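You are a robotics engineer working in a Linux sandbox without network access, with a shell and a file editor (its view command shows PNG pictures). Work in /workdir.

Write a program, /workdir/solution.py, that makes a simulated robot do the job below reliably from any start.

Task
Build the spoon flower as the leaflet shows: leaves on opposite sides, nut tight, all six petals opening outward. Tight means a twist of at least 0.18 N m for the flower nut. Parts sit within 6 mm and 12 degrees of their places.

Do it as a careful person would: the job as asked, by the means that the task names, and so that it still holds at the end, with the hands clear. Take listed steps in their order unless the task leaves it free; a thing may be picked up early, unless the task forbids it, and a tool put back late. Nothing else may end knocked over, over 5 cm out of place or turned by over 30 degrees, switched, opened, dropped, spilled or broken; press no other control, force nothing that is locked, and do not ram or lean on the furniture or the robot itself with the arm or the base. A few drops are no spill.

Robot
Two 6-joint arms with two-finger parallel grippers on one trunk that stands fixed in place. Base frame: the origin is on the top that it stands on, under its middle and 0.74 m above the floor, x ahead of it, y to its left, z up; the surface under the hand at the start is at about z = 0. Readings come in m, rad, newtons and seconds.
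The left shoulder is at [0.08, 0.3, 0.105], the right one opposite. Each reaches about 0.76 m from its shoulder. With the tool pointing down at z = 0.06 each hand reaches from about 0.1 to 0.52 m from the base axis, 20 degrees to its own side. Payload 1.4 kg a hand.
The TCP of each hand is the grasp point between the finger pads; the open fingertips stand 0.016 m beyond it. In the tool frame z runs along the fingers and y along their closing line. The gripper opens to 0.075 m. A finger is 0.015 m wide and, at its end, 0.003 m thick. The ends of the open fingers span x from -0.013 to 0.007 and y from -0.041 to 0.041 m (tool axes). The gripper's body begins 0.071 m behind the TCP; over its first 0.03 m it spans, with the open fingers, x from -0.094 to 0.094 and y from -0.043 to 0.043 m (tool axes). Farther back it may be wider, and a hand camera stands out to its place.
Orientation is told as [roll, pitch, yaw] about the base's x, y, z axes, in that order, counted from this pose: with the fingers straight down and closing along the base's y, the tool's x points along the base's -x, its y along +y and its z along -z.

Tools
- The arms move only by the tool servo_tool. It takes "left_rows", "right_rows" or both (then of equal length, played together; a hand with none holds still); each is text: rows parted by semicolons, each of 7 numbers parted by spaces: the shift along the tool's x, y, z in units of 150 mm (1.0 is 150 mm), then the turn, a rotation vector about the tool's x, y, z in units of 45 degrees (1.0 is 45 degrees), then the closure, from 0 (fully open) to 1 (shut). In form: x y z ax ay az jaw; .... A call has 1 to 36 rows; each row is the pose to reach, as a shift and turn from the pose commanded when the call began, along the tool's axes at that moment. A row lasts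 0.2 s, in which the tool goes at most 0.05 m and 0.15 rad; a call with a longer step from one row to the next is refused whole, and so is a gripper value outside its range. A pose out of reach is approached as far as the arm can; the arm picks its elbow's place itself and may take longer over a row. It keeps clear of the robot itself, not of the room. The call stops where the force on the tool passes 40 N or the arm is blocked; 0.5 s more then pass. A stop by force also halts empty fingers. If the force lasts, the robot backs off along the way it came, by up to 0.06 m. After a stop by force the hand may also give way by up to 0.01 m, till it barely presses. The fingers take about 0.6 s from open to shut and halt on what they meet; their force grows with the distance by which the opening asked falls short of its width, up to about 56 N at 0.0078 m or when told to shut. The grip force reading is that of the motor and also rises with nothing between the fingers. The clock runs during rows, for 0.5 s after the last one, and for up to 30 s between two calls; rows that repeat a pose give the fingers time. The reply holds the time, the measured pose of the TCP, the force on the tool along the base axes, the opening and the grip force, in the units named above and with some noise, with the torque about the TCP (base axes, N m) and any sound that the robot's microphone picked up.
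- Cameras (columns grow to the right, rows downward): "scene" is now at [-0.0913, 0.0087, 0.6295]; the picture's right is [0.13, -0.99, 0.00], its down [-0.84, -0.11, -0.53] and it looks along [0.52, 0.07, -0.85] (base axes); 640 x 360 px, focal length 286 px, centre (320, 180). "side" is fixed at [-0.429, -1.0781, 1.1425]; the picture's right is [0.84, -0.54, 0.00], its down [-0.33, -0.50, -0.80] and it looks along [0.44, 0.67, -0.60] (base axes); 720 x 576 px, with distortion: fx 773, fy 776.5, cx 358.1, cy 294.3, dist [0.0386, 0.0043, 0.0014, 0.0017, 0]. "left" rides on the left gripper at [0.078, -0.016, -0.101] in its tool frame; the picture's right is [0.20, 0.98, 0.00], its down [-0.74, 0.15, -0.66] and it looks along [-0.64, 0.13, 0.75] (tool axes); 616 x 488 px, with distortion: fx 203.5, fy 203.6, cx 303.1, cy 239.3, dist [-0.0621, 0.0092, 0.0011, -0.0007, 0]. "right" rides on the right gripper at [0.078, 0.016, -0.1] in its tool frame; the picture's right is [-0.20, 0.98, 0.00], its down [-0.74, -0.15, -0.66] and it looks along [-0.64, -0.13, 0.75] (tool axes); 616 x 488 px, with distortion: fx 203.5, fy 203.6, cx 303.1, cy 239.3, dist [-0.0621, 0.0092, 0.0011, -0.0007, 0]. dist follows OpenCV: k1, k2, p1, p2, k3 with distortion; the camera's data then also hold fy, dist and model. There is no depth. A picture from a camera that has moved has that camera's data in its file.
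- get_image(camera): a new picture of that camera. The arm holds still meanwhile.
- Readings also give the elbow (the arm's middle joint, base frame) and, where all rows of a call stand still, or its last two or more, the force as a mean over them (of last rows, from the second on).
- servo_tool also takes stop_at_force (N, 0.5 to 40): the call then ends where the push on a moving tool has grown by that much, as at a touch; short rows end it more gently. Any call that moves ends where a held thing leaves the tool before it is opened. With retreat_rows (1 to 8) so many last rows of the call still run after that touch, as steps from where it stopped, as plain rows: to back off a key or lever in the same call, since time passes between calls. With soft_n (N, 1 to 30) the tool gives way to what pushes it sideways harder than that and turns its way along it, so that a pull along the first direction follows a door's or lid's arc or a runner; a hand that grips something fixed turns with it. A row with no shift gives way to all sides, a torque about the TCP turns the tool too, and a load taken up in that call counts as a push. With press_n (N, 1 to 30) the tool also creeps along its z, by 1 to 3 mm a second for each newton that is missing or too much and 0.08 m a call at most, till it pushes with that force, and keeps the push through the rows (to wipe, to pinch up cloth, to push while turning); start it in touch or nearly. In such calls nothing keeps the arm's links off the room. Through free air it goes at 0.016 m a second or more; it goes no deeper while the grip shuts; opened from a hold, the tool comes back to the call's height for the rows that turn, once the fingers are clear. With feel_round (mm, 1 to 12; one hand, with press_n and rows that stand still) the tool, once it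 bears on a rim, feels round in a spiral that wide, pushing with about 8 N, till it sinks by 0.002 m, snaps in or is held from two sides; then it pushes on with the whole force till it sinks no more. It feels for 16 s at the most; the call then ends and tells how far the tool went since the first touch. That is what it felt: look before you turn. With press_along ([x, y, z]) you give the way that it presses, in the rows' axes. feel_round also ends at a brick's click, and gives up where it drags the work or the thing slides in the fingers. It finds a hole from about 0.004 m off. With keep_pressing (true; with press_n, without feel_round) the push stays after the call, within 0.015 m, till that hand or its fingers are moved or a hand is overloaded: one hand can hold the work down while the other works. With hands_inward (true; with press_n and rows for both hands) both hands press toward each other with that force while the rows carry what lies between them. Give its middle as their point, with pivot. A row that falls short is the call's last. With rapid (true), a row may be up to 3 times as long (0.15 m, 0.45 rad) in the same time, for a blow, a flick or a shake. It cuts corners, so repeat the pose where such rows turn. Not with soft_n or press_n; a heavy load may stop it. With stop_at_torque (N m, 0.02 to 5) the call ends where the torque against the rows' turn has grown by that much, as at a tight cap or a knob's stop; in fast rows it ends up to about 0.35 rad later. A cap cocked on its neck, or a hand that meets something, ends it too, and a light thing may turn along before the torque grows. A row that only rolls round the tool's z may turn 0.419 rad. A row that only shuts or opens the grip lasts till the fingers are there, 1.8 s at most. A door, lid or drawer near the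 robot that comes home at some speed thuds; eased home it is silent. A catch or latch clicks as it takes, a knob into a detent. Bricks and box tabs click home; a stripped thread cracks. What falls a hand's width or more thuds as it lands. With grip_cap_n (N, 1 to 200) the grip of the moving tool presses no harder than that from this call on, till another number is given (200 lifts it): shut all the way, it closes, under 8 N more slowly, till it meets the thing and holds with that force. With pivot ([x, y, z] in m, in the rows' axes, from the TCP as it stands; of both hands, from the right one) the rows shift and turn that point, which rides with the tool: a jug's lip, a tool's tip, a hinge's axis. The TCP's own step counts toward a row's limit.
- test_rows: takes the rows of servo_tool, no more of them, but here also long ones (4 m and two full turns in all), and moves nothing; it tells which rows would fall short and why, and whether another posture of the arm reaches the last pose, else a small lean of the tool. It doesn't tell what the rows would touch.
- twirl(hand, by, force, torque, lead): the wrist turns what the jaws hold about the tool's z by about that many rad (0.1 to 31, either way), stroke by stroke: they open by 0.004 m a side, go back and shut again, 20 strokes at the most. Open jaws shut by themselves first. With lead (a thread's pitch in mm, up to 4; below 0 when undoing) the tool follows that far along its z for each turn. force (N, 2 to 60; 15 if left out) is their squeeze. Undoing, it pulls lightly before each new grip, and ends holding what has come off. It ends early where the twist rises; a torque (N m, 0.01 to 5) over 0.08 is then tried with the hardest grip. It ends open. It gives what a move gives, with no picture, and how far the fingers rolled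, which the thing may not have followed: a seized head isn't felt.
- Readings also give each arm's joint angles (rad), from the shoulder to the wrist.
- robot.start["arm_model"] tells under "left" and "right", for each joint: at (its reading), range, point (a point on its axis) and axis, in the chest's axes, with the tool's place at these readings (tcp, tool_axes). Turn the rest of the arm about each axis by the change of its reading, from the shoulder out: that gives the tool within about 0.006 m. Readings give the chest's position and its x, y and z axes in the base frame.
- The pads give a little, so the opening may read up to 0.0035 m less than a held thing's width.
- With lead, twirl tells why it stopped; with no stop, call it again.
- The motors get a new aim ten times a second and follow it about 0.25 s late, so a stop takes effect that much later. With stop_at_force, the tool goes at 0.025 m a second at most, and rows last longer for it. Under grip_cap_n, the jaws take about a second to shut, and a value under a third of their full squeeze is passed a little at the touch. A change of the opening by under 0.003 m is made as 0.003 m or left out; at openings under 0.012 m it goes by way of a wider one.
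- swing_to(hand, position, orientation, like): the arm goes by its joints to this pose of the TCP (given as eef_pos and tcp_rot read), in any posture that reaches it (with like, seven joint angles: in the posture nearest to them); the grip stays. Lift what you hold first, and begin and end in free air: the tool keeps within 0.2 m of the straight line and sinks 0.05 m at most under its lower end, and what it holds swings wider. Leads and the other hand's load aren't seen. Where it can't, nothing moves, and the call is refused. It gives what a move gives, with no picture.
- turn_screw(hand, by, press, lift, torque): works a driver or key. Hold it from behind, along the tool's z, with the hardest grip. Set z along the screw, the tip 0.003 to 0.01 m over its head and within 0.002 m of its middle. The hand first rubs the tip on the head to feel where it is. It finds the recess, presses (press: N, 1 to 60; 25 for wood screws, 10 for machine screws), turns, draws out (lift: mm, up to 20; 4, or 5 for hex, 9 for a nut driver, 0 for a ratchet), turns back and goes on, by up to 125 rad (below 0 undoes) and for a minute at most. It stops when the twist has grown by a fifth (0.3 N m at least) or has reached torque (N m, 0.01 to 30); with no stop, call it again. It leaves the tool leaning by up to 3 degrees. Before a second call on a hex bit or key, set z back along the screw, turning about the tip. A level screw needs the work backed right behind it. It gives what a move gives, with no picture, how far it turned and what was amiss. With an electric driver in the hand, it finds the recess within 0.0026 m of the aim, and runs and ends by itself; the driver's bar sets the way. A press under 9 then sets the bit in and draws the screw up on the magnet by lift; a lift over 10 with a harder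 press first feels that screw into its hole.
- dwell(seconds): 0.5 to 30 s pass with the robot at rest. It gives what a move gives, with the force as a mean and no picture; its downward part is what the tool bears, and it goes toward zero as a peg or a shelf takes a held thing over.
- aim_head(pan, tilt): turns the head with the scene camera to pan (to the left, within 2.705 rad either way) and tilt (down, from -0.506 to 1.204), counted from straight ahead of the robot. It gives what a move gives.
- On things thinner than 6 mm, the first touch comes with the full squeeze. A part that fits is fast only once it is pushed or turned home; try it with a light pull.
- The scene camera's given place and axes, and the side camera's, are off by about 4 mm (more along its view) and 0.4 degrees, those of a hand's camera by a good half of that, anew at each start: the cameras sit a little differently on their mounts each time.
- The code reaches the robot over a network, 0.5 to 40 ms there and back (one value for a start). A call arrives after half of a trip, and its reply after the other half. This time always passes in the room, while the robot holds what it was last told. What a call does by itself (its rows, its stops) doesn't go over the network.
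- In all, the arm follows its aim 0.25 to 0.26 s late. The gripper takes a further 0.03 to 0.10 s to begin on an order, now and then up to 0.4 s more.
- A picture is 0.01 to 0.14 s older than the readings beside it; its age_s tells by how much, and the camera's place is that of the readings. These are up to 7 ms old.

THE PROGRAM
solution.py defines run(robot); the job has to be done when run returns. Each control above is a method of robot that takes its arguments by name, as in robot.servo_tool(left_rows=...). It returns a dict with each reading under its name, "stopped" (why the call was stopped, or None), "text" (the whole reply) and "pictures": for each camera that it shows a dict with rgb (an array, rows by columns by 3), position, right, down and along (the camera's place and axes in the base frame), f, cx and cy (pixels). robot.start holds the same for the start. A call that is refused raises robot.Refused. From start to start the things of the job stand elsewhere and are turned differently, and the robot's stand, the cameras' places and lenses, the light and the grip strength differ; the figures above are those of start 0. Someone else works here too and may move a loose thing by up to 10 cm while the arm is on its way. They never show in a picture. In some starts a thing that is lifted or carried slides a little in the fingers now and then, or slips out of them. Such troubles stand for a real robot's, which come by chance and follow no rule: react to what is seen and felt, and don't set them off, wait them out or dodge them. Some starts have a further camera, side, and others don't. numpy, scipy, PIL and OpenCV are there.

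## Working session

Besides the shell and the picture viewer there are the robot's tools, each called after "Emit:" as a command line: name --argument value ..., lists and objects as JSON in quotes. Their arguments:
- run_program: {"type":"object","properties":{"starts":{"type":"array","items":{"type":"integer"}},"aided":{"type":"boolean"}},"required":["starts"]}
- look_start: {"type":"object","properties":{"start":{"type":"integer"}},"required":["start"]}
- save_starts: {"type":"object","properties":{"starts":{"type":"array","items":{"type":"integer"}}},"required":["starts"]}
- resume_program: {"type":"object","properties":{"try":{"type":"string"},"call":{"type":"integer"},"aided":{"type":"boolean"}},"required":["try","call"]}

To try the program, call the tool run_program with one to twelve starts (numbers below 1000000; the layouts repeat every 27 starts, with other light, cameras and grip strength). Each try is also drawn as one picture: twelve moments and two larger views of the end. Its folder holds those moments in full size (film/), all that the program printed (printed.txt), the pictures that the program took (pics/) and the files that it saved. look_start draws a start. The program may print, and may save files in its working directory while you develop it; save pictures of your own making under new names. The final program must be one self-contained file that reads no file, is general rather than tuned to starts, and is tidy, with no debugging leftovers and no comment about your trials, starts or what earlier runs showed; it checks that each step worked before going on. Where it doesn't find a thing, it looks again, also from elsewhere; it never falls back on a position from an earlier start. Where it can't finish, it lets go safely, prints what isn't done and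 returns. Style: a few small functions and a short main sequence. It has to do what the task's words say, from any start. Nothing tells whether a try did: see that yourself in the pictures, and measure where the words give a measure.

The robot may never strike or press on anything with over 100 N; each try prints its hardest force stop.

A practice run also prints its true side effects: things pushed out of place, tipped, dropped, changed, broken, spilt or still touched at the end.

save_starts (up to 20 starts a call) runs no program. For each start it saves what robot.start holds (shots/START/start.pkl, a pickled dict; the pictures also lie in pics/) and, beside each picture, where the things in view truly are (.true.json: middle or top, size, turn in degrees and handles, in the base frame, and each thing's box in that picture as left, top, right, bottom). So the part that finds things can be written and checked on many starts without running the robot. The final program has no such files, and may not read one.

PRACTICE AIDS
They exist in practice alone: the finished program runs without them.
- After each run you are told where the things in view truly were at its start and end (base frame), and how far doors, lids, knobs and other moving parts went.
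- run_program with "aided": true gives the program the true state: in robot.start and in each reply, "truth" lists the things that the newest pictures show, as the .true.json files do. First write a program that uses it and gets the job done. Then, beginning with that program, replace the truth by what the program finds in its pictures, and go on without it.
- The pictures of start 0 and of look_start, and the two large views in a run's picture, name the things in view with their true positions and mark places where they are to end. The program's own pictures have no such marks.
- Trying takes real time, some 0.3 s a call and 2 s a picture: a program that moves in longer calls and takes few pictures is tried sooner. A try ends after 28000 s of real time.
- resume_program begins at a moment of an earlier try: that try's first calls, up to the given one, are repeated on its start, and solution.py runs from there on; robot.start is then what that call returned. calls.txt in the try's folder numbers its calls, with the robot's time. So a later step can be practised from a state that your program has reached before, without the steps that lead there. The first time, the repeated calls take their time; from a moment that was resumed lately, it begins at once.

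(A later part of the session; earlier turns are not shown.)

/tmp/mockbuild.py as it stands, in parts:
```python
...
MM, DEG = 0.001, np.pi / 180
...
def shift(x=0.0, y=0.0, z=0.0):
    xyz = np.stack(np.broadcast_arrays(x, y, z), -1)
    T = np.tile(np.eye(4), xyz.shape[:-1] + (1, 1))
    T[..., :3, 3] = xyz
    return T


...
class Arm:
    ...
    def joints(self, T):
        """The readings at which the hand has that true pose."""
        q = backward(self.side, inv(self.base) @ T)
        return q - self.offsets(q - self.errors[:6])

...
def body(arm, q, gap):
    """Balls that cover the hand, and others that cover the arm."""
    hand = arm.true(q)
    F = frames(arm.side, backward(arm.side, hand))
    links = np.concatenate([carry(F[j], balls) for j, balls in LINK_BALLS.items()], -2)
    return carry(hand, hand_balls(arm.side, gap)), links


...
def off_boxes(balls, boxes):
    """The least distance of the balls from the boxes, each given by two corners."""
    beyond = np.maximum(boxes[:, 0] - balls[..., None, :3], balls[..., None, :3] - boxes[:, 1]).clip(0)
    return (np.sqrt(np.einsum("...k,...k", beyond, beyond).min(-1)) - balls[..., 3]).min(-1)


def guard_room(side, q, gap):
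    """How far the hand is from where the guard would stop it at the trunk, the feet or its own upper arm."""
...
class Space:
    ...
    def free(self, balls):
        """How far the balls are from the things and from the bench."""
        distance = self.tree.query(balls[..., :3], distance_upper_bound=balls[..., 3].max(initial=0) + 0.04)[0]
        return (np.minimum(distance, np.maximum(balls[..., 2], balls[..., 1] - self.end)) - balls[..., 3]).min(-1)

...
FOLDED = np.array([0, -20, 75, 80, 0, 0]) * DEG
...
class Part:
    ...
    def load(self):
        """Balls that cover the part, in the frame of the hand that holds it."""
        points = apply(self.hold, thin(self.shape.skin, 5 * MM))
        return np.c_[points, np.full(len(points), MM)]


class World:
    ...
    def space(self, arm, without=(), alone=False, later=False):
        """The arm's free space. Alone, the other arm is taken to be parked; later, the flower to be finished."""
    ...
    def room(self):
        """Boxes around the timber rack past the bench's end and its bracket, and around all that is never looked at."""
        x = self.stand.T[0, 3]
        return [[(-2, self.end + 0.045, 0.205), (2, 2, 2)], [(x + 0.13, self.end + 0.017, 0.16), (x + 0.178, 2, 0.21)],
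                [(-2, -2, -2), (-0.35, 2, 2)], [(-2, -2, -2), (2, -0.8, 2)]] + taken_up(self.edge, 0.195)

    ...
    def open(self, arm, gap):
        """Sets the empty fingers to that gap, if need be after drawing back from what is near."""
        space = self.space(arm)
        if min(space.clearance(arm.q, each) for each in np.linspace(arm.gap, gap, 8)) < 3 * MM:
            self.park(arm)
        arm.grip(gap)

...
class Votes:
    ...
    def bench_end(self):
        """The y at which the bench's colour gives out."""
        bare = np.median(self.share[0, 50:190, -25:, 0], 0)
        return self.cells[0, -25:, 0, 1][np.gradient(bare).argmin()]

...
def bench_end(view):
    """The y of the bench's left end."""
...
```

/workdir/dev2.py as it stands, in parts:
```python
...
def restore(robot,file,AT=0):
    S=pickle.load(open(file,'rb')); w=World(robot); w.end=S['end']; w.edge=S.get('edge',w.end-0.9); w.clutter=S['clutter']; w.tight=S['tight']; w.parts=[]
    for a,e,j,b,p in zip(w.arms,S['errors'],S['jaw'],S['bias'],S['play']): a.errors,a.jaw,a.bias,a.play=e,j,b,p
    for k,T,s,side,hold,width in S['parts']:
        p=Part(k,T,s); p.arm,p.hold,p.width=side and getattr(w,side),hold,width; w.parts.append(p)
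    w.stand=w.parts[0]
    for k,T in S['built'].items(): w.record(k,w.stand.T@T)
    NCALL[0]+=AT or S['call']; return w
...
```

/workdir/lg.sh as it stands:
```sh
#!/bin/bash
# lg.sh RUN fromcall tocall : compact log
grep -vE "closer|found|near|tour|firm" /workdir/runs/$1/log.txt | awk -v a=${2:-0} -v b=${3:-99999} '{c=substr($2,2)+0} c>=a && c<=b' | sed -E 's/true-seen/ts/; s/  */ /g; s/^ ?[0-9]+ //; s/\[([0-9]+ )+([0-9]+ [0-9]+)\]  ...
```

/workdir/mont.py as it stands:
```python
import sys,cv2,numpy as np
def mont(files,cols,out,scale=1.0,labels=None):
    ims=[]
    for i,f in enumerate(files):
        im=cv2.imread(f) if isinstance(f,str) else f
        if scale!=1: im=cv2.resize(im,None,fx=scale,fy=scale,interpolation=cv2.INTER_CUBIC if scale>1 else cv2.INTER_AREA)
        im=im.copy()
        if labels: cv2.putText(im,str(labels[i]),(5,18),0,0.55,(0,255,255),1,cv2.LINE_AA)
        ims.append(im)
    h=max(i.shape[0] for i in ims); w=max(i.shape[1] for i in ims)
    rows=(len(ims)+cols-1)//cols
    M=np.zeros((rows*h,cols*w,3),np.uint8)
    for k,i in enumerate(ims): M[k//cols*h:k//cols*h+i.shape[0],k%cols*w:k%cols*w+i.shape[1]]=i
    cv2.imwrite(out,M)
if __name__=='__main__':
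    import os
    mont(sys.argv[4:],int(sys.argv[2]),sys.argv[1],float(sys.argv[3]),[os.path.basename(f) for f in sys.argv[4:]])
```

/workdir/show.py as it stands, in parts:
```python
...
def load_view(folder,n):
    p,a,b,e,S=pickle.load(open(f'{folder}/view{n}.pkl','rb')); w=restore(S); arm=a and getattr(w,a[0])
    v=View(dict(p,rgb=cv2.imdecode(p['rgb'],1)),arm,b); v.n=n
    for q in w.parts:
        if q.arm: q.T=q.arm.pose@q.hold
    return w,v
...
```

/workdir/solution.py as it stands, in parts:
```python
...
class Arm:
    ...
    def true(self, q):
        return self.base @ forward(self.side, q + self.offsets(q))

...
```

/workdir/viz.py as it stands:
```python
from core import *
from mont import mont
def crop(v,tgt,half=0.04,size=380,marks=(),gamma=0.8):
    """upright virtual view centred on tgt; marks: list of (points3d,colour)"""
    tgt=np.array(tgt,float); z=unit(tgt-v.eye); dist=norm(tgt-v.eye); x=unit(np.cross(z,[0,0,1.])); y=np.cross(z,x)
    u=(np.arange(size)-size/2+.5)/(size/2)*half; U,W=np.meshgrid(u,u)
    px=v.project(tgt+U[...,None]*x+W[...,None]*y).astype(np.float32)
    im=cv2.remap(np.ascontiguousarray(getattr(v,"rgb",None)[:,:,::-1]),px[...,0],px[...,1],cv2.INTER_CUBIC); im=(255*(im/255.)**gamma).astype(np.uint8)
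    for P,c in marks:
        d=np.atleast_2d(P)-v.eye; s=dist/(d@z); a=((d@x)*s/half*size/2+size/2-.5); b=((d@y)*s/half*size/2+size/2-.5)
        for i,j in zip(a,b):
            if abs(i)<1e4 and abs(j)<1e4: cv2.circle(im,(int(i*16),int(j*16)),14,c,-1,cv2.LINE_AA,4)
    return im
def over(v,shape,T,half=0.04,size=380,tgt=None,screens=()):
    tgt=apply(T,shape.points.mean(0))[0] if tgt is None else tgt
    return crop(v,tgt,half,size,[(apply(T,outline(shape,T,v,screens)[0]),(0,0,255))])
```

View /workdir/v/a.png

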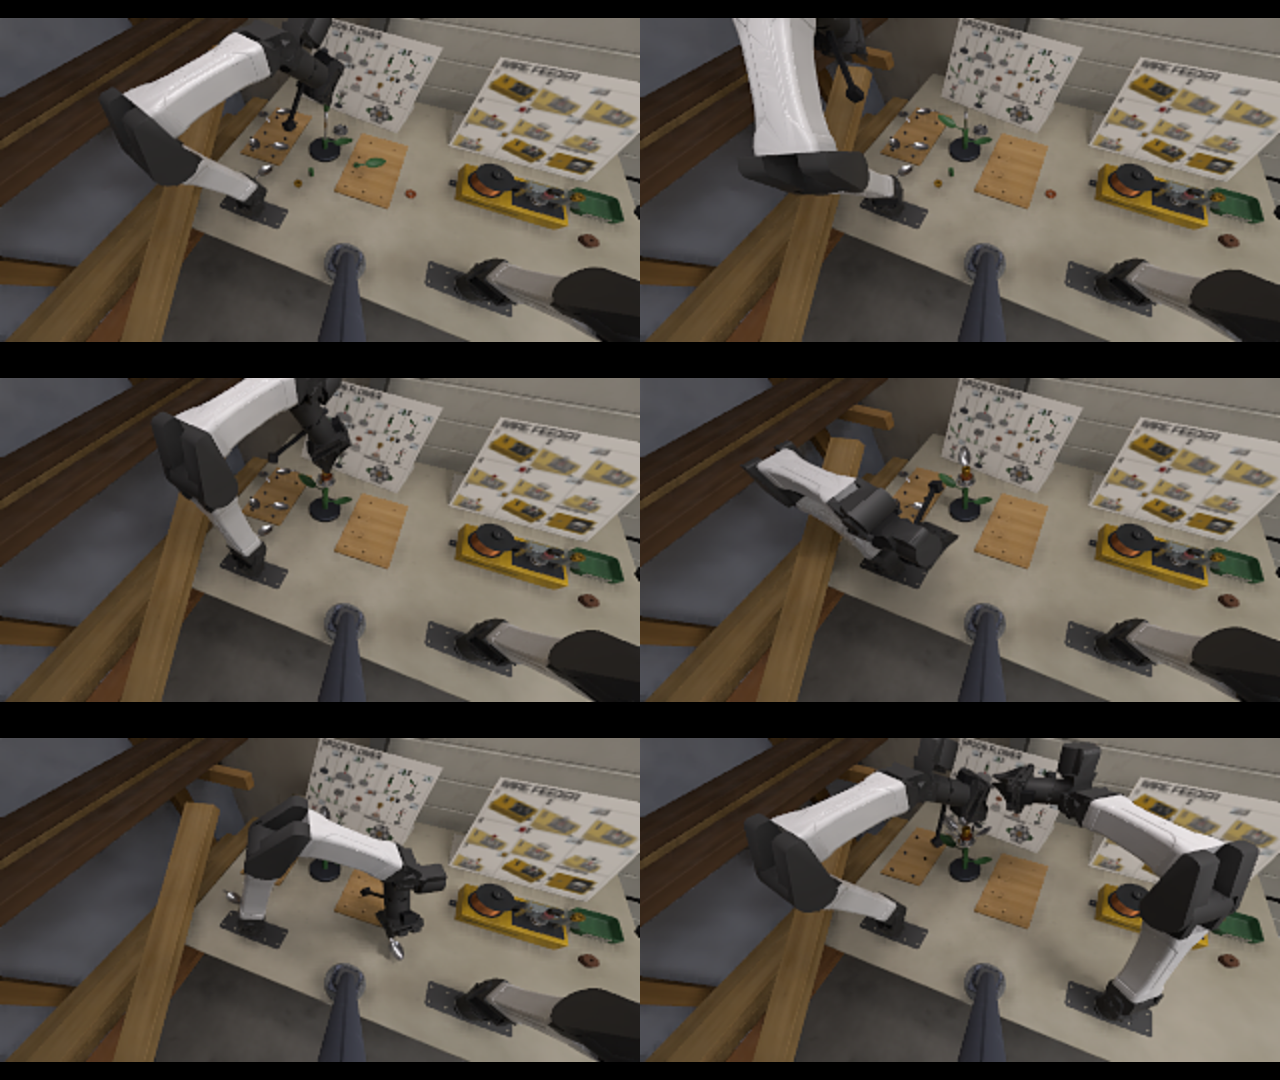

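```bash
cd /workdir && sed -n 1,135p src/j_survey.py; head -30 runs/062_start170/calls.txt | tr '\n' ';'; python3 - <<'E'
import cv2,numpy as np,glob,pickle
F=sorted(glob.glob('runs/062_start170/film/*.png')); I=[cv2.imread(f)[20:380] for f in F[:3]]
for n in range(0,8):
    p=pickle.load(open(f'runs/062_start170/view{n}.pkl','rb')); print(n,p[1] and p[1][0],p[4]['call'],[(q*57.3).round() for q in p[4]['q']])
    if not p[1] and len(I)<6: I.append(cv2.imdecode(p[0]['rgb'],1)[...,::-1])
while len(I)<6: I.append(I[0]*0)
cv2.imwrite('v/a.png',np.vstack([np.hstack(I[k:k+2]) for k in (0,2,4)])); print('ok')
E
```

```text
# ---------------------------------------------------------------- looking over the bench

def bench_end(view):
    """The y of the bench's left end."""
    cells = grid((-0.05, 0.5), (-0.2, 1.1), (0, 0), 4 * MM)[:, :, 0]
    pixels = view.project(cells)
    tone, shown = sample(tones(view), pixels), view.shows(pixels)
    usual = np.median(tone[shown & (abs(cells) < 0.2).all(-1)], 0)
    bare = shown & (abs(tone - usual) < [0.55, 0.1, 0.15]).all(-1)
    label = cv2.connectedComponents(bare.astype(np.uint8))[1]
    bare &= np.bincount(label.ravel())[label] > 400
    return cells[0, np.flatnonzero(bare.sum(0) > 8)[-1], 1]


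def wake(world):
    """Lifts both hands and finds the bench's end, which the left arm may hide in any one picture."""
    world.robot.aim_head(pan=0.4, tilt=1.05)
    views = [world.look()]
    for arm in world.arms:
        if abs(arm.q[0]) > 0.4:         # turned aside, it may reach past the bench, so it first draws in
            arm.travel(np.r_[arm.q[0], np.array([-15, 107, 85]) * DEG, arm.q[4:]])
        arm.travel(FOLDED + [arm.q[0].clip(-0.4, 0.4), 0, 0, 0, 0, 0])
    views.append(world.look())
    world.left.travel(FOLDED - [0.4, 0, 0, 0, 0, 0])
    world.end = max(bench_end(view) for view in views + [world.look()])
    world.edge = world.end - 0.9


def outlooks(arm, points, distances, rises):
    """Random hand poses in reach, and their cameras, that look down on one of the points from those distances and slopes."""
    def draw(low, high):
        return RNG.uniform(low, high, 30000)

    camera = (shift(*RNG.choice(points, 30000).T) @ turn("z", draw(-np.pi, np.pi)) @ turn("y", np.arccos(-draw(*rises)))
              @ shift(z=-np.exp(draw(*np.log(distances)))) @ turn("z", draw(-np.pi, np.pi))
              @ turn("x", draw(-0.3, 0.7)) @ turn("y", draw(-0.7, 0.7)))
    camera = camera[slack(arm.joints(camera @ inv(arm.mount()))) > 0.12]
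    return camera @ inv(arm.mount()), camera


def in_sight(arm, cameras, targets, margin):
    """Which targets lie in the picture of each camera pose, by that margin beside the arm's own hand."""
    P = apply(inv(cameras), targets)
    shown = (abs(P[..., :2]) + 2 * margin < [1.3, 1.05] * P[..., 2:]).all(-1)
    for solid in hand_solids(arm.gap):
        shown[shown] = ~solid.hides(arm.mount()[:3, 3], apply(arm.mount(), P[shown]), margin)
    return shown


def lookouts(world, arm, targets, count, covered, height):
    """Hand poses that show the targets from near by, above all those that are little covered so far."""
    hand, camera = outlooks(arm, targets, (height - 0.07, 0.42), (0.7, 1))
    q, eye = arm.joints(hand), camera[:, :3, 3]
    good = np.flatnonzero((camera[:, 2, 2] < -0.55) & (abs(eye[:, 2] - height) < 0.09) & (hand[:, 2, 3] > height - 0.11))[:2500]
    good = good[world.space(arm, alone=True).clearance(q[good], arm.gap) > 15 * MM]
    q, hand, eye = q[good], hand[good], eye[good, None]
    worth = in_sight(arm, camera[good], targets, 5 * MM) * eye[..., 2] / np.maximum(norm(targets - eye, axis=-1), height) ** 5
    chosen = []
    for _ in range(count if len(good) else 0):
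        best = np.log(20 + covered + worth).sum(1).argmax()
        chosen.append(best)
        covered += worth[best]
        worth[norm(eye - eye[best], axis=(1, 2)) < 0.08] *= 0.2
    return hand[sorted(chosen, key=lambda i: q[i, 5])]


def tour(world, counts, height, used=()):
    """So many pictures of the work place by each hand's camera, from about that height, to add to those already used."""
    targets = grid((0.02, 0.62), (world.edge + 0.14, world.end), (0, 0), 0.05).reshape(-1, 3)
    targets = targets[cKDTree(world.clutter).query(targets)[0] > 0.02]
    views, covered = [], np.zeros(len(targets))
    for view in used:
        covered += view.shows(view.project(targets)) * view.eye[2] / np.maximum(norm(targets - view.eye, axis=1), height) ** 5
    for arm, count in zip((world.right, world.left), counts):
        for T in lookouts(world, arm, targets, count, covered, height):
            with contextlib.suppress(Failed):
                world.move(arm, T)
                views.append(world.look(arm))
        world.park(arm)
    return views


def high_tour(world):
    """A tour on which the hands keep above all that may stand on the bench. If a part is lacking, it takes in more of it."""
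    for arm in world.arms:
        world.park(arm)
    world.unseen = taken_up(2, world.stand.shape.points[:, 2].max() + 6 * MM)
    if world.lacking:
        world.edge = min(world.edge, -0.4)
    return tour(world, (10 + 4 * world.lacking, 13), 0.27)


def unhidden(space, point, eyes, size):
    """From which of these eyes no other thing hides one of that size at the point."""
    sight = point + unit(eyes - point)[..., None, :] * np.arange(size, 0.09 + size, 2 * MM)[:, None]
    return space.tree.query(sight)[0].min(-1) > 3 * MM


def viewpoint(space, point, eyes, rises, size):
    """The hand pose from which the camera adds most to what these eyes tell of a thing of that size at the point.
    It looks down at a slope between the rises. Returns the doubt that is left and the pose."""
    def told(eye):
        ray = unit(point - eye)
        return (np.eye(3) - ray[:, :, None] * ray[:, None]) / np.maximum(norm(point - eye, axis=1), 0.1 + size)[:, None, None] ** 2

    arm = space.arm
    hand, camera = outlooks(arm, [point], (0.09 + size, 0.5), rises)
    good = in_sight(arm, camera, point, 20 * MM)[:, 0]
    hand, eye = hand[good], camera[good, :3, 3]
    doubt = np.trace(inv(told(np.reshape(eyes, (-1, 3))).sum(0) + told(eye) + 5 * np.eye(3)), axis1=1, axis2=2)
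    for some in np.array_split(np.argsort(doubt), 1 + len(doubt) // 100):
        some = some[unhidden(space, point, eye[some], size)]
        for i in some[space.clearance(arm.joints(hand[some]), arm.gap) > 10 * MM]:
            if apart(np.c_[np.linspace(point, eye[i], 60), np.zeros(60)], space.other) > 3 * MM:
                return doubt[i], hand[i]
    return np.inf, None


def look_closer(world, point, count, rises, size, used=()):
    """Near pictures of a point from different sides, and from others than those already used."""
    views = []
    for _ in range(count):
        eyes = [view.eye for view in [*used, *views]]
        doubt, T, arm = min(((*viewpoint(world.space(arm, alone=True), point, eyes, rises, size), arm) for arm in world.arms),
                            key=first)
        with contextlib.suppress(Failed):
            if T is not None:
                world.move(arm, T)
                if apart(np.c_[np.linspace(point, (T @ arm.mount())[:3, 3], 30), np.full(30, size)], world.space(arm).other) < 0:
                    world.park(arm.other)
                views.append(world.look(arm))
    return views


def find_fixtures(world, views):
1 0.8 s swing_to;2 1.5 s swing_to;3 2.6 s aim_head;4 2.7 s get_image;5 4.6 s servo_tool;6 7.8 s servo_tool;7 10.5 s servo_tool;8 10.5 s get_image;9 13.3 s servo_tool;10 13.3 s get_image;11 16.1 s servo_tool;12 18.5 s servo_tool;13 20.0 s servo_tool;14 21.6 s servo_tool;15 28.7 s servo_tool;16 30.8 s servo_tool;17 30.8 s get_image;18 34.6 s servo_tool;19 34.6 s get_image;20 36.2 s servo_tool;21 36.2 s get_image;22 40.1 s servo_tool;23 40.2 s get_image;24 43.4 s servo_tool;25 43.4 s get_image;26 46.2 s servo_tool;27 46.2 s get_image;28 53.0 s servo_tool;29 53.0 s get_image;30 55.4 s servo_tool;0 None 4 [array([ 48.,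   4., 102.,  75.,   0.,  48.]), array([ 1., 25., 73., 82., -1.,  1.])]
1 None 8 [array([ 23., -20.,  74.,  81.,  -0.,   0.]), array([  1., -21.,  75.,  80.,   0.,  -0.])]
2 None 10 [array([-23., -20.,  75.,  80.,   1.,   1.]), array([  1., -21.,  75.,  80.,   0.,  -0.])]
3 right 17 [array([ 25., -20.,  75.,  80.,   0.,   0.]), array([  82.,  -49.,  134.,   62.,   37., -111.])]
4 right 19 [array([ 25., -20.,  75.,  80.,   0.,   0.]), array([ 93.,  11., 102.,  49.,  44., -99.])]
5 right 21 [array([ 25., -20.,  75.,  80.,   0.,   0.]), array([ 93.,  11., 102.,  49.,  44., -99.])]
6 right 23 [array([ 25., -20.,  75.,  80.,   0.,   0.]), array([ 80., -35., 122.,  77.,  55., -55.])]
7 right 25 [array([ 25., -20.,  75.,  80.,   0.,   0.]), array([ 93.,  11.,  78.,  73.,  33., -36.])]
ok
```

View /workdir/v/a.png

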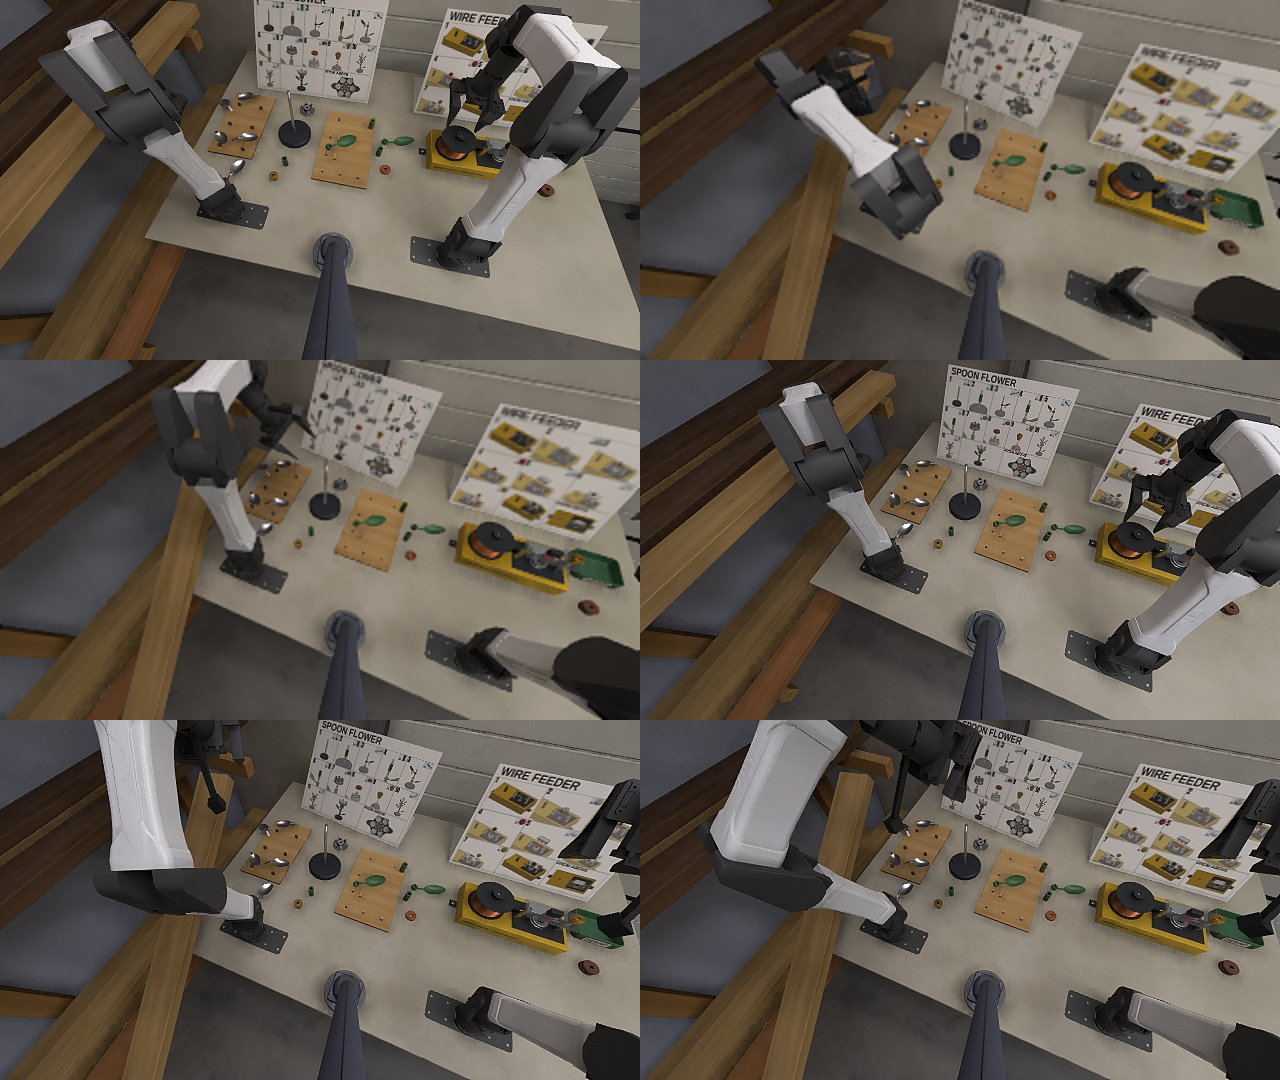

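```bash
cd /workdir && cat > t82.py <<'E'
from show import *
seen={}
for f in sorted(glob.glob('runs/0[456]*_start*')):
    s=int(f.split('start')[1])
    if not os.path.exists(f+'/survey0.pkl') or not os.path.exists(f+'/view0.pkl'): continue
    p=pickle.load(open(f+'/view0.pkl','rb'))
    if p[1] or not p[4] or p[4]['call']>6: continue
    seen.setdefault(s%27,[]).append(f)
for L in sorted(seen):
  for f in seen[L][-2:]:
    try: w0,v=load_view(f,0); w=restore(f+'/survey0.pkl')
    except Exception as e: print(L,f,'err',e); continue
    S=pickle.load(open(f+'/view0.pkl','rb'))[4]; q=S['q'][0]; arm=w.left; box=np.array(w.room()[:2])
    way=[q]+[np.r_[q[0], np.array([-15, 107, 85]) * DEG, q[4:]]]*int(abs(q[0])>.4)+[FOLDED + [q[0].clip(-0.4, 0.4), 0, 0, 0, 0, 0]]
    out=[]
    for a,b in zip(way,way[1:]):
        Q=np.linspace(a,b,30); h,l=body(arm,Q,.075); d=off_boxes(np.concatenate([h,l],1),box); out.append((round(d[0]/MM),round(d.min()/MM),int(d.argmin())))
    print(L,f[5:],(q/DEG).round(),'R0',round(S['q'][1][0]/DEG),'end',round(w.end/MM),'first',round(bench_end(v)/MM),out)
E
OMP_NUM_THREADS=1 timeout 400 python3 t82.py
```

```text
0 057_start81 [-1. 25. 76. 79.  1. -1.] R0 1 end 410 first 404 [(81, 81, 0)]
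0 060_start135 [-1. 25. 76. 79.  1. -1.] R0 1 end 410 first 404 [(80, 80, 0)]
1 061_start217 [ 59.   2. 104.  75.  -1.  58.] R0 1 end 610 first 604 [(22, 22, 0), (88, 88, 0)]
1 061_start244 [ 59.   2. 104.  75.  -1.  58.] R0 1 end 610 first 604 [(22, 22, 0), (88, 88, 0)]
2 057_start83 [-1. 25. 76. 80.  1. -1.] R0 1 end 609 first 612 [(277, 277, 0)]
2 060_start137 [-1. 25. 76. 80.  1. -1.] R0 1 end 607 first 604 [(275, 275, 0)]
3 056_start57 [-1. 25. 76. 79.  1. -1.] R0 1 end 409 first 412 [(80, 80, 0)]
3 058_start111 [-1. 25. 76. 79.  1. -1.] R0 1 end 409 first 412 [(80, 80, 0)]
4 052_start31 [ 59.   2. 104.  74.  -1.  58.] R0 1 end 609 first 612 [(26, 26, 0), (92, 92, 0)]
4 058_start112 [ 59.   2. 104.  74.  -1.  58.] R0 1 end 609 first 608 [(26, 26, 0), (92, 92, 0)]
5 057_start86 [-1. 25. 75. 80.  1. -1.] R0 1 end 358 first 352 [(23, 22, 3)]
5 060_start140 [-1. 25. 75. 80.  1. -1.] R0 1 end 363 first 360 [(28, 28, 3)]
6 052_start33 [-1. 25. 75. 81.  1. -1.] R0 1 end 359 first 356 [(23, 23, 3)]
6 060_start141 [-1. 25. 75. 81.  1. -1.] R0 1 end 361 first 352 [(25, 25, 3)]
7 057_start88 [-1. 25. 77. 78.  1. -1.] R0 0 end 810 first 816 [(474, 474, 0)]
7 060_start142 [-1. 25. 77. 78.  1. -1.] R0 0 end 812 first 812 [(475, 475, 0)]
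8 056_start62 [ 48.   4. 102.  75.   0.  48.] R0 1 end 508 first 508 [(-31, -31, 0), (14, 14, 0)]
8 062_start170 [ 48.   4. 102.  75.   0.  48.] R0 1 end 506 first 508 [(-31, -31, 0), (11, 11, 0)]
9 050_start9 [ -0. -20.  75.  80.   0.   0.] R0 0 end 408 first 420 [(89, 89, 0)]
9 062_start171 [-1. 25. 76. 79.  1. -1.] R0 1 end 409 first 408 [(79, 79, 0)]
10 058_start118 [-1. 25. 76. 80.  1. -1.] R0 1 end 409 first 400 [(77, 77, 0)]
11 057_start92 [62. 21. 82. 77. -0. 61.] R0 1 end 709 first 700 [(37, 37, 0), (180, 180, 0)]
11 060_start146 [62. 22. 82. 76.  1. 61.] R0 1 end 711 first 720 [(34, 34, 0), (183, 183, 0)]
12 058_start120 [-1. 25. 76. 79.  1. -1.] R0 1 end 408 first 420 [(72, 72, 3)]
13 050_start13 [ -1. -21.  75.  79.  -1.  -0.] R0 0 end 409 first 412 [(92, 92, 29)]
13 062_start175 [-1. 25. 76. 79.  1. -1.] R0 1 end 410 first 412 [(79, 79, 0)]
14 057_start95 [-1. 25. 74. 81.  1. -1.] R0 1 end 360 first 356 [(28, 28, 0)]
14 062_start176 [-1. 25. 75. 81.  1. -1.] R0 1 end 362 first 356 [(29, 29, 0)]
15 058_start123 [-1. 25. 76. 79.  1. -1.] R0 1 end 410 first 404 [(78, 78, 0)]
16 058_start124 [-1. 25. 78. 78.  1. -1.] R0 1 end 367 first 364 [(38, 38, 0)]
17 056_start71 [-1. 25. 75. 80.  1. -1.] R0 1 end 359 first 364 [(29, 29, 0)]
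17 062_start179 [-1. 25. 76. 80.  1. -1.] R0 1 end 362 first 356 [(31, 31, 0)]
18 058_start126 [-1. 25. 74. 81.  1. -1.] R0 1 end 510 first 504 [(179, 179, 0)]
19 056_start73 [-1. 25. 76. 80.  1. -1.] R0 1 end 358 first 360 [(30, 30, 0)]
19 060_start154 [-1. 25. 76. 80.  1. -1.] R0 1 end 359 first 356 [(33, 33, 0)]
20 057_start101 [-1. 25. 78. 78.  1. -1.] R0 0 end 510 first 504 [(176, 176, 0)]
20 062_start182 [-1. 25. 78. 78.  1. -1.] R0 0 end 512 first 512 [(177, 177, 0)]
21 052_start48 [63. 22. 81. 77. -1. 61.] R0 1 end 708 first 712 [(27, 27, 0), (178, 178, 0)]
21 062_start183 [62. 22. 82. 77. -0. 61.] R0 1 end 711 first 696 [(34, 34, 0), (181, 181, 0)]
22 052_start49 [81. 20. 84. 75.  0. 81.] R0 1 end 808 first 804 [(89, 89, 0), (247, 247, 0)]
22 060_start157 [82. 20. 84. 75.  0. 81.] R0 1 end 809 first 812 [(87, 87, 0), (246, 246, 0)]
23 058_start131 [-1. 25. 76. 80.  1. -1.] R0 1 end 413 first 404 [(79, 79, 0)]
24 056_start78 [-1. 25. 76. 80.  1. -1.] R0 1 end 359 first 360 [(23, 23, 3)]
24 062_start186 [-1. 25. 76. 80.  1. -1.] R0 1 end 360 first 356 [(23, 23, 3)]
25 057_start106 [-1. 25. 76. 79.  1. -1.] R0 0 end 409 first 400 [(79, 79, 0)]
25 062_start187 [-1. 25. 76. 79.  1. -1.] R0 1 end 409 first 412 [(78, 78, 0)]
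26 058_start134 [-1. 25. 77. 78.  1. -1.] R0 1 end 611 first 620 [(273, 273, 0)]
```

```bash
cd /workdir && ls shots | tr '\n' ' '; ls shots/8 shots/8/pics 2>/dev/null; cat > t83.py <<'E'
from show import *
f='runs/062_start170'; w=restore(f+'/survey0.pkl'); q=pickle.load(open(f+'/view0.pkl','rb'))[4]['q'][0]; arm=w.left; box=np.array(w.room()[:2])
b=np.r_[q[0], np.array([-15, 107, 85]) * DEG, q[4:]]
for Q in np.linspace(q,b,5):
    h,l=body(arm,Q,.075); B=np.r_[h,l]; d=np.array([off_boxes(x[None],box) for x in B]); print((arm.true(Q)[:3,3]/MM).round(),[(int(i-len(h)),(B[i]/MM).round().astype(int).tolist(),round(d[i]/MM)) for i in np.argsort(d)[:4]])
I=[]
for f in 'runs/056_start62','runs/062_start170':
    for n in 0,1:
        p=pickle.load(open(f'{f}/view{n}.pkl','rb')); I.append(cv2.imdecode(p[0]['rgb'],1)[...,::-1]); print(f,n,p[4]['call'],(p[4]['q'][0]/DEG).round())
cv2.imwrite('v/a.png',np.vstack([np.hstack(I[:2]),np.hstack(I[2:])])); print('ok')
E
OMP_NUM_THREADS=1 timeout 200 python3 t83.py; grep -n -A10 "^def wake" runs/056_start62/solution.py
```

```text
0 1 10 11 12 13 14 15 16 17 18 19 2 20 21 22 23 24 25 26 3 4 5 6 7 8 9 shots/8:
pics
start.pkl

shots/8/pics:
000_left.json
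000_left.png
000_left.true.json
000_right.json
000_right.png
000_right.true.json
000_scene.json
000_scene.png
000_scene.true.json
000_side.json
000_side.png
000_side.true.json
[196. 524. 116.] [(15, [283, 573, 284, 31], -31), (14, [264, 550, 283, 31], -30), (-8, [281, 547, 207, 25], -21), (-9, [257, 547, 207, 25], -21)]
[184. 511. 132.] [(15, [268, 558, 302, 31], -31), (14, [250, 534, 301, 31], -14), (-8, [267, 533, 225, 25], -7), (-9, [244, 533, 224, 25], -7)]
[171. 497. 146.] [(15, [253, 542, 319, 31], -22), (-60, [232, 542, 209, 10], -1), (-61, [217, 542, 209, 10], -1), (-62, [202, 542, 208, 10], -1)]
[158. 483. 159.] [(15, [237, 526, 333, 31], -6), (-60, [218, 527, 223, 10], 14), (-61, [203, 527, 223, 10], 14), (-62, [188, 526, 222, 10], 14)]
[144. 468. 170.] [(15, [221, 509, 345, 31], 11), (-60, [204, 511, 236, 10], 30), (-61, [189, 511, 235, 10], 30), (-62, [173, 511, 234, 10], 30)]
runs/056_start62 0 4 [ 48.   4. 102.  75.   0.  48.]
runs/056_start62 1 8 [ 23. -20.  75.  81.  -1.  -0.]
runs/062_start170 0 4 [ 48.   4. 102.  75.   0.  48.]
runs/062_start170 1 8 [ 23. -20.  74.  81.  -0.   0.]
ok
1293:def wake(world):
1294-    """Lifts both hands and finds the bench's end, which the left arm may hide in any one picture."""
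1295-    world.robot.aim_head(pan=0.4, tilt=1.05)
1296-    views = [world.look()]
1297-    for arm in world.arms:
1298-        if abs(arm.q[0]) > 0.4:         # turned aside, it may reach past the bench, so it first draws in
1299-            arm.travel(np.r_[arm.q[0], np.array([-15, 107, 85]) * DEG, arm.q[4:]])
1300-        arm.travel(FOLDED + [arm.q[0].clip(-0.4, 0.4), 0, 0, 0, 0, 0])
1301-    views.append(world.look())
1302-    world.left.travel(FOLDED - [0.4, 0, 0, 0, 0, 0])
1303-    world.end = max(bench_end(view) for view in views + [world.look()])
```

View /workdir/v/a.png

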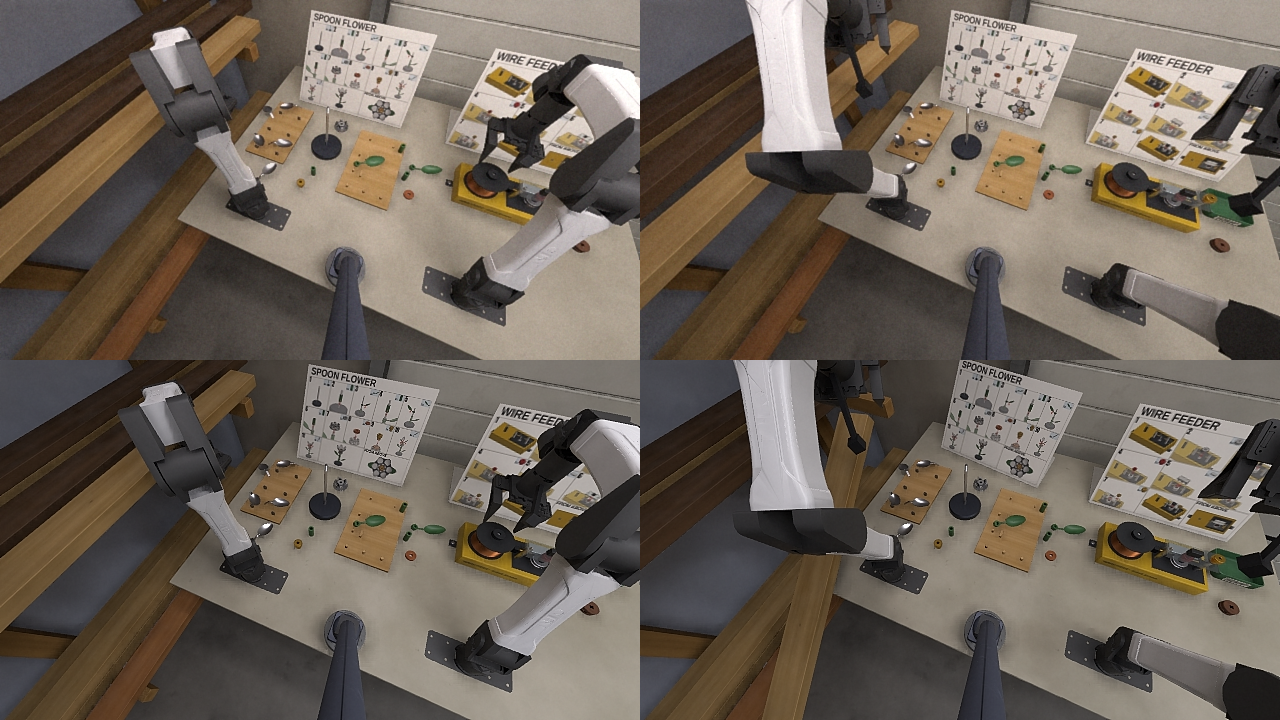

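```bash
cd /workdir && cat > t83.py <<'E'
from show import *
for f in '062_start170','061_start217','058_start112','060_start146','062_start183','060_start157':
    f='runs/'+f; w=restore(f+'/survey0.pkl'); q=pickle.load(open(f+'/view0.pkl','rb'))[4]['q'][0]; arm=w.left; box=np.array(w.room()[:2]); sp=w.space(arm,alone=True)
    for dy in 0.05,0.07:
        a=arm.joints(shift(y=-dy,z=-0.003)@arm.true(q)); b=np.r_[a[0], np.array([-15, 107, 85]) * DEG, a[4:]]; way=[q,a,b,FOLDED+[.4,0,0,0,0,0]]; out=[]
        for s,e in zip(way,way[1:]):
            Q=np.linspace(s,e,6); h,l=body(arm,Q,.075); out.append((off_boxes(h,box)/MM).round().astype(int).tolist()+['links',round(off_boxes(l,box).min()/MM),'things',round(min(sp.free(h).min(),sp.free(l).min())/MM),'guard',round(guard_room('left',Q,.075).min()/MM)])
        print(f[5:],dy,(a/DEG).round(),(arm.true(np.linspace(q,a,5))[:,2,3]/MM).round(),*out,sep='\n    ') if dy==.07 or '170' in f else 0
E
OMP_NUM_THREADS=1 timeout 200 python3 t83.py;  W=230 ./lg.sh 062_start186 1050 1135; sed -n '1213,1225p' runs/062_start186/calls.txt
```

```text
062_start170
    0.05
    [ 41.  -3. 111.  74.  -0.  41.]
    [116. 115. 115. 114. 113.]
    [-21, -11, -1, 9, 19, 29, 'links', -31, 'things', 95, 'guard', 89]
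    [29, 30, 31, 36, 42, 49, 'links', 3, 'things', 95, 'guard', 79]
    [49, 51, 58, 69, 83, 99, 'links', 37, 'things', 118, 'guard', 72]
062_start170
    0.07
    [ 38.  -6. 113.  74.  -0.  37.]
    [116. 116. 115. 114. 113.]
    [-21, -7, 8, 22, 35, 49, 'links', -31, 'things', 95, 'guard', 76]
    [49, 47, 47, 50, 55, 59, 'links', 27, 'things', 95, 'guard', 72]
    [59, 60, 65, 74, 86, 99, 'links', 50, 'things', 118, 'guard', 69]
061_start217
    0.07
    [ 50. -10. 117.  75.  -1.  49.]
    [115. 116. 115. 114. 112.]
    [62, 75, 88, 102, 115, 129, 'links', 22, 'things', 96, 'guard', 67]
    [129, 127, 127, 129, 131, 134, 'links', 98, 'things', 96, 'guard', 67]
    [134, 141, 152, 167, 187, 210, 'links', 113, 'things', 118, 'guard', 77]
058_start112
    0.07
    [ 49. -10. 117.  75.   0.  49.]
    [115. 116. 115. 114. 112.]
    [68, 82, 97, 111, 125, 138, 'links', 26, 'things', 94, 'guard', 69]
    [138, 136, 136, 137, 140, 143, 'links', 103, 'things', 94, 'guard', 69]
    [143, 145, 154, 168, 187, 208, 'links', 118, 'things', 119, 'guard', 77]
060_start146
    0.07
    [ 56.   9. 100.  71.   1.  55.]
    [105. 105. 105. 104. 102.]
    [77, 91, 104, 118, 131, 145, 'links', 34, 'things', 85, 'guard', 138]
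    [145, 157, 171, 188, 206, 224, 'links', 108, 'things', 85, 'guard', 85]
    [224, 228, 240, 258, 282, 308, 'links', 198, 'things', 119, 'guard', 80]
062_start183
    0.07
    [ 56.   8. 100.  72.  -0.  55.]
    [108. 109. 108. 107. 105.]
    [77, 90, 104, 117, 131, 145, 'links', 34, 'things', 89, 'guard', 133]
    [145, 156, 171, 187, 204, 222, 'links', 107, 'things', 89, 'guard', 85]
    [222, 226, 239, 258, 282, 309, 'links', 196, 'things', 119, 'guard', 80]
060_start157
    0.07
    [ 80.   5. 104.  71.  -0.  79.]
    [106. 107. 107. 105. 103.]
    [129, 142, 155, 169, 183, 198, 'links', 87, 'things', 84, 'guard', 139]
    [198, 210, 225, 242, 260, 278, 'links', 158, 'things', 84, 'guard', 100]
    [278, 277, 292, 318, 358, 401, 'links', 247, 'things', 118, 'guard', 84]
c1082 v180 tight 315
c1082 v180 MOUNT 8 petal
c1082 v180 take left petal [449.85 89.93 3.04] tilt 6 rel 64 merit 6.3
c1099 v181 closed [59 59] gap 34.2 moved [ 0.49 -1.4 0.89 -0.08 -0.02 -0. ] miss [-0.05 0. -0.63]
c1118 v185 inspect [68 68 68 66 64 67 67 67 62] hold [-0.1 0.5 0.1 -0.5 -0.1 0.7] ts [-0.35 0.07 -0.33] yaw -75.0/-75 tilt 97/97.8 28
c1122 v185 enter [-67.13 12.38 94.36 72.21 -64.17 90.59]
c1134 v188 [58 60] [ 0.43 0.13 10.62 -0.19 0.18 0.2 ] hold [ 0.8 0.1 0.3 0. 0.1 -0. ] ts [ 0.01 0.15 -0.17] yaw 22.0/22 tilt 0/0.3
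1213 3236.9 s servo_tool
1214 3237.7 s servo_tool
1215 3238.6 s servo_tool
1216 3241.6 s servo_tool
1217 3248.3 s servo_tool
1218 3252.7 s servo_tool
1219 3254.2 s servo_tool
1220 3255.8 s servo_tool
1221 3262.9 s servo_tool
1222 3265.2 s servo_tool
1223 3265.2 s get_image
1224 3267.1 s servo_tool
1225 3269.2 s servo_tool
```

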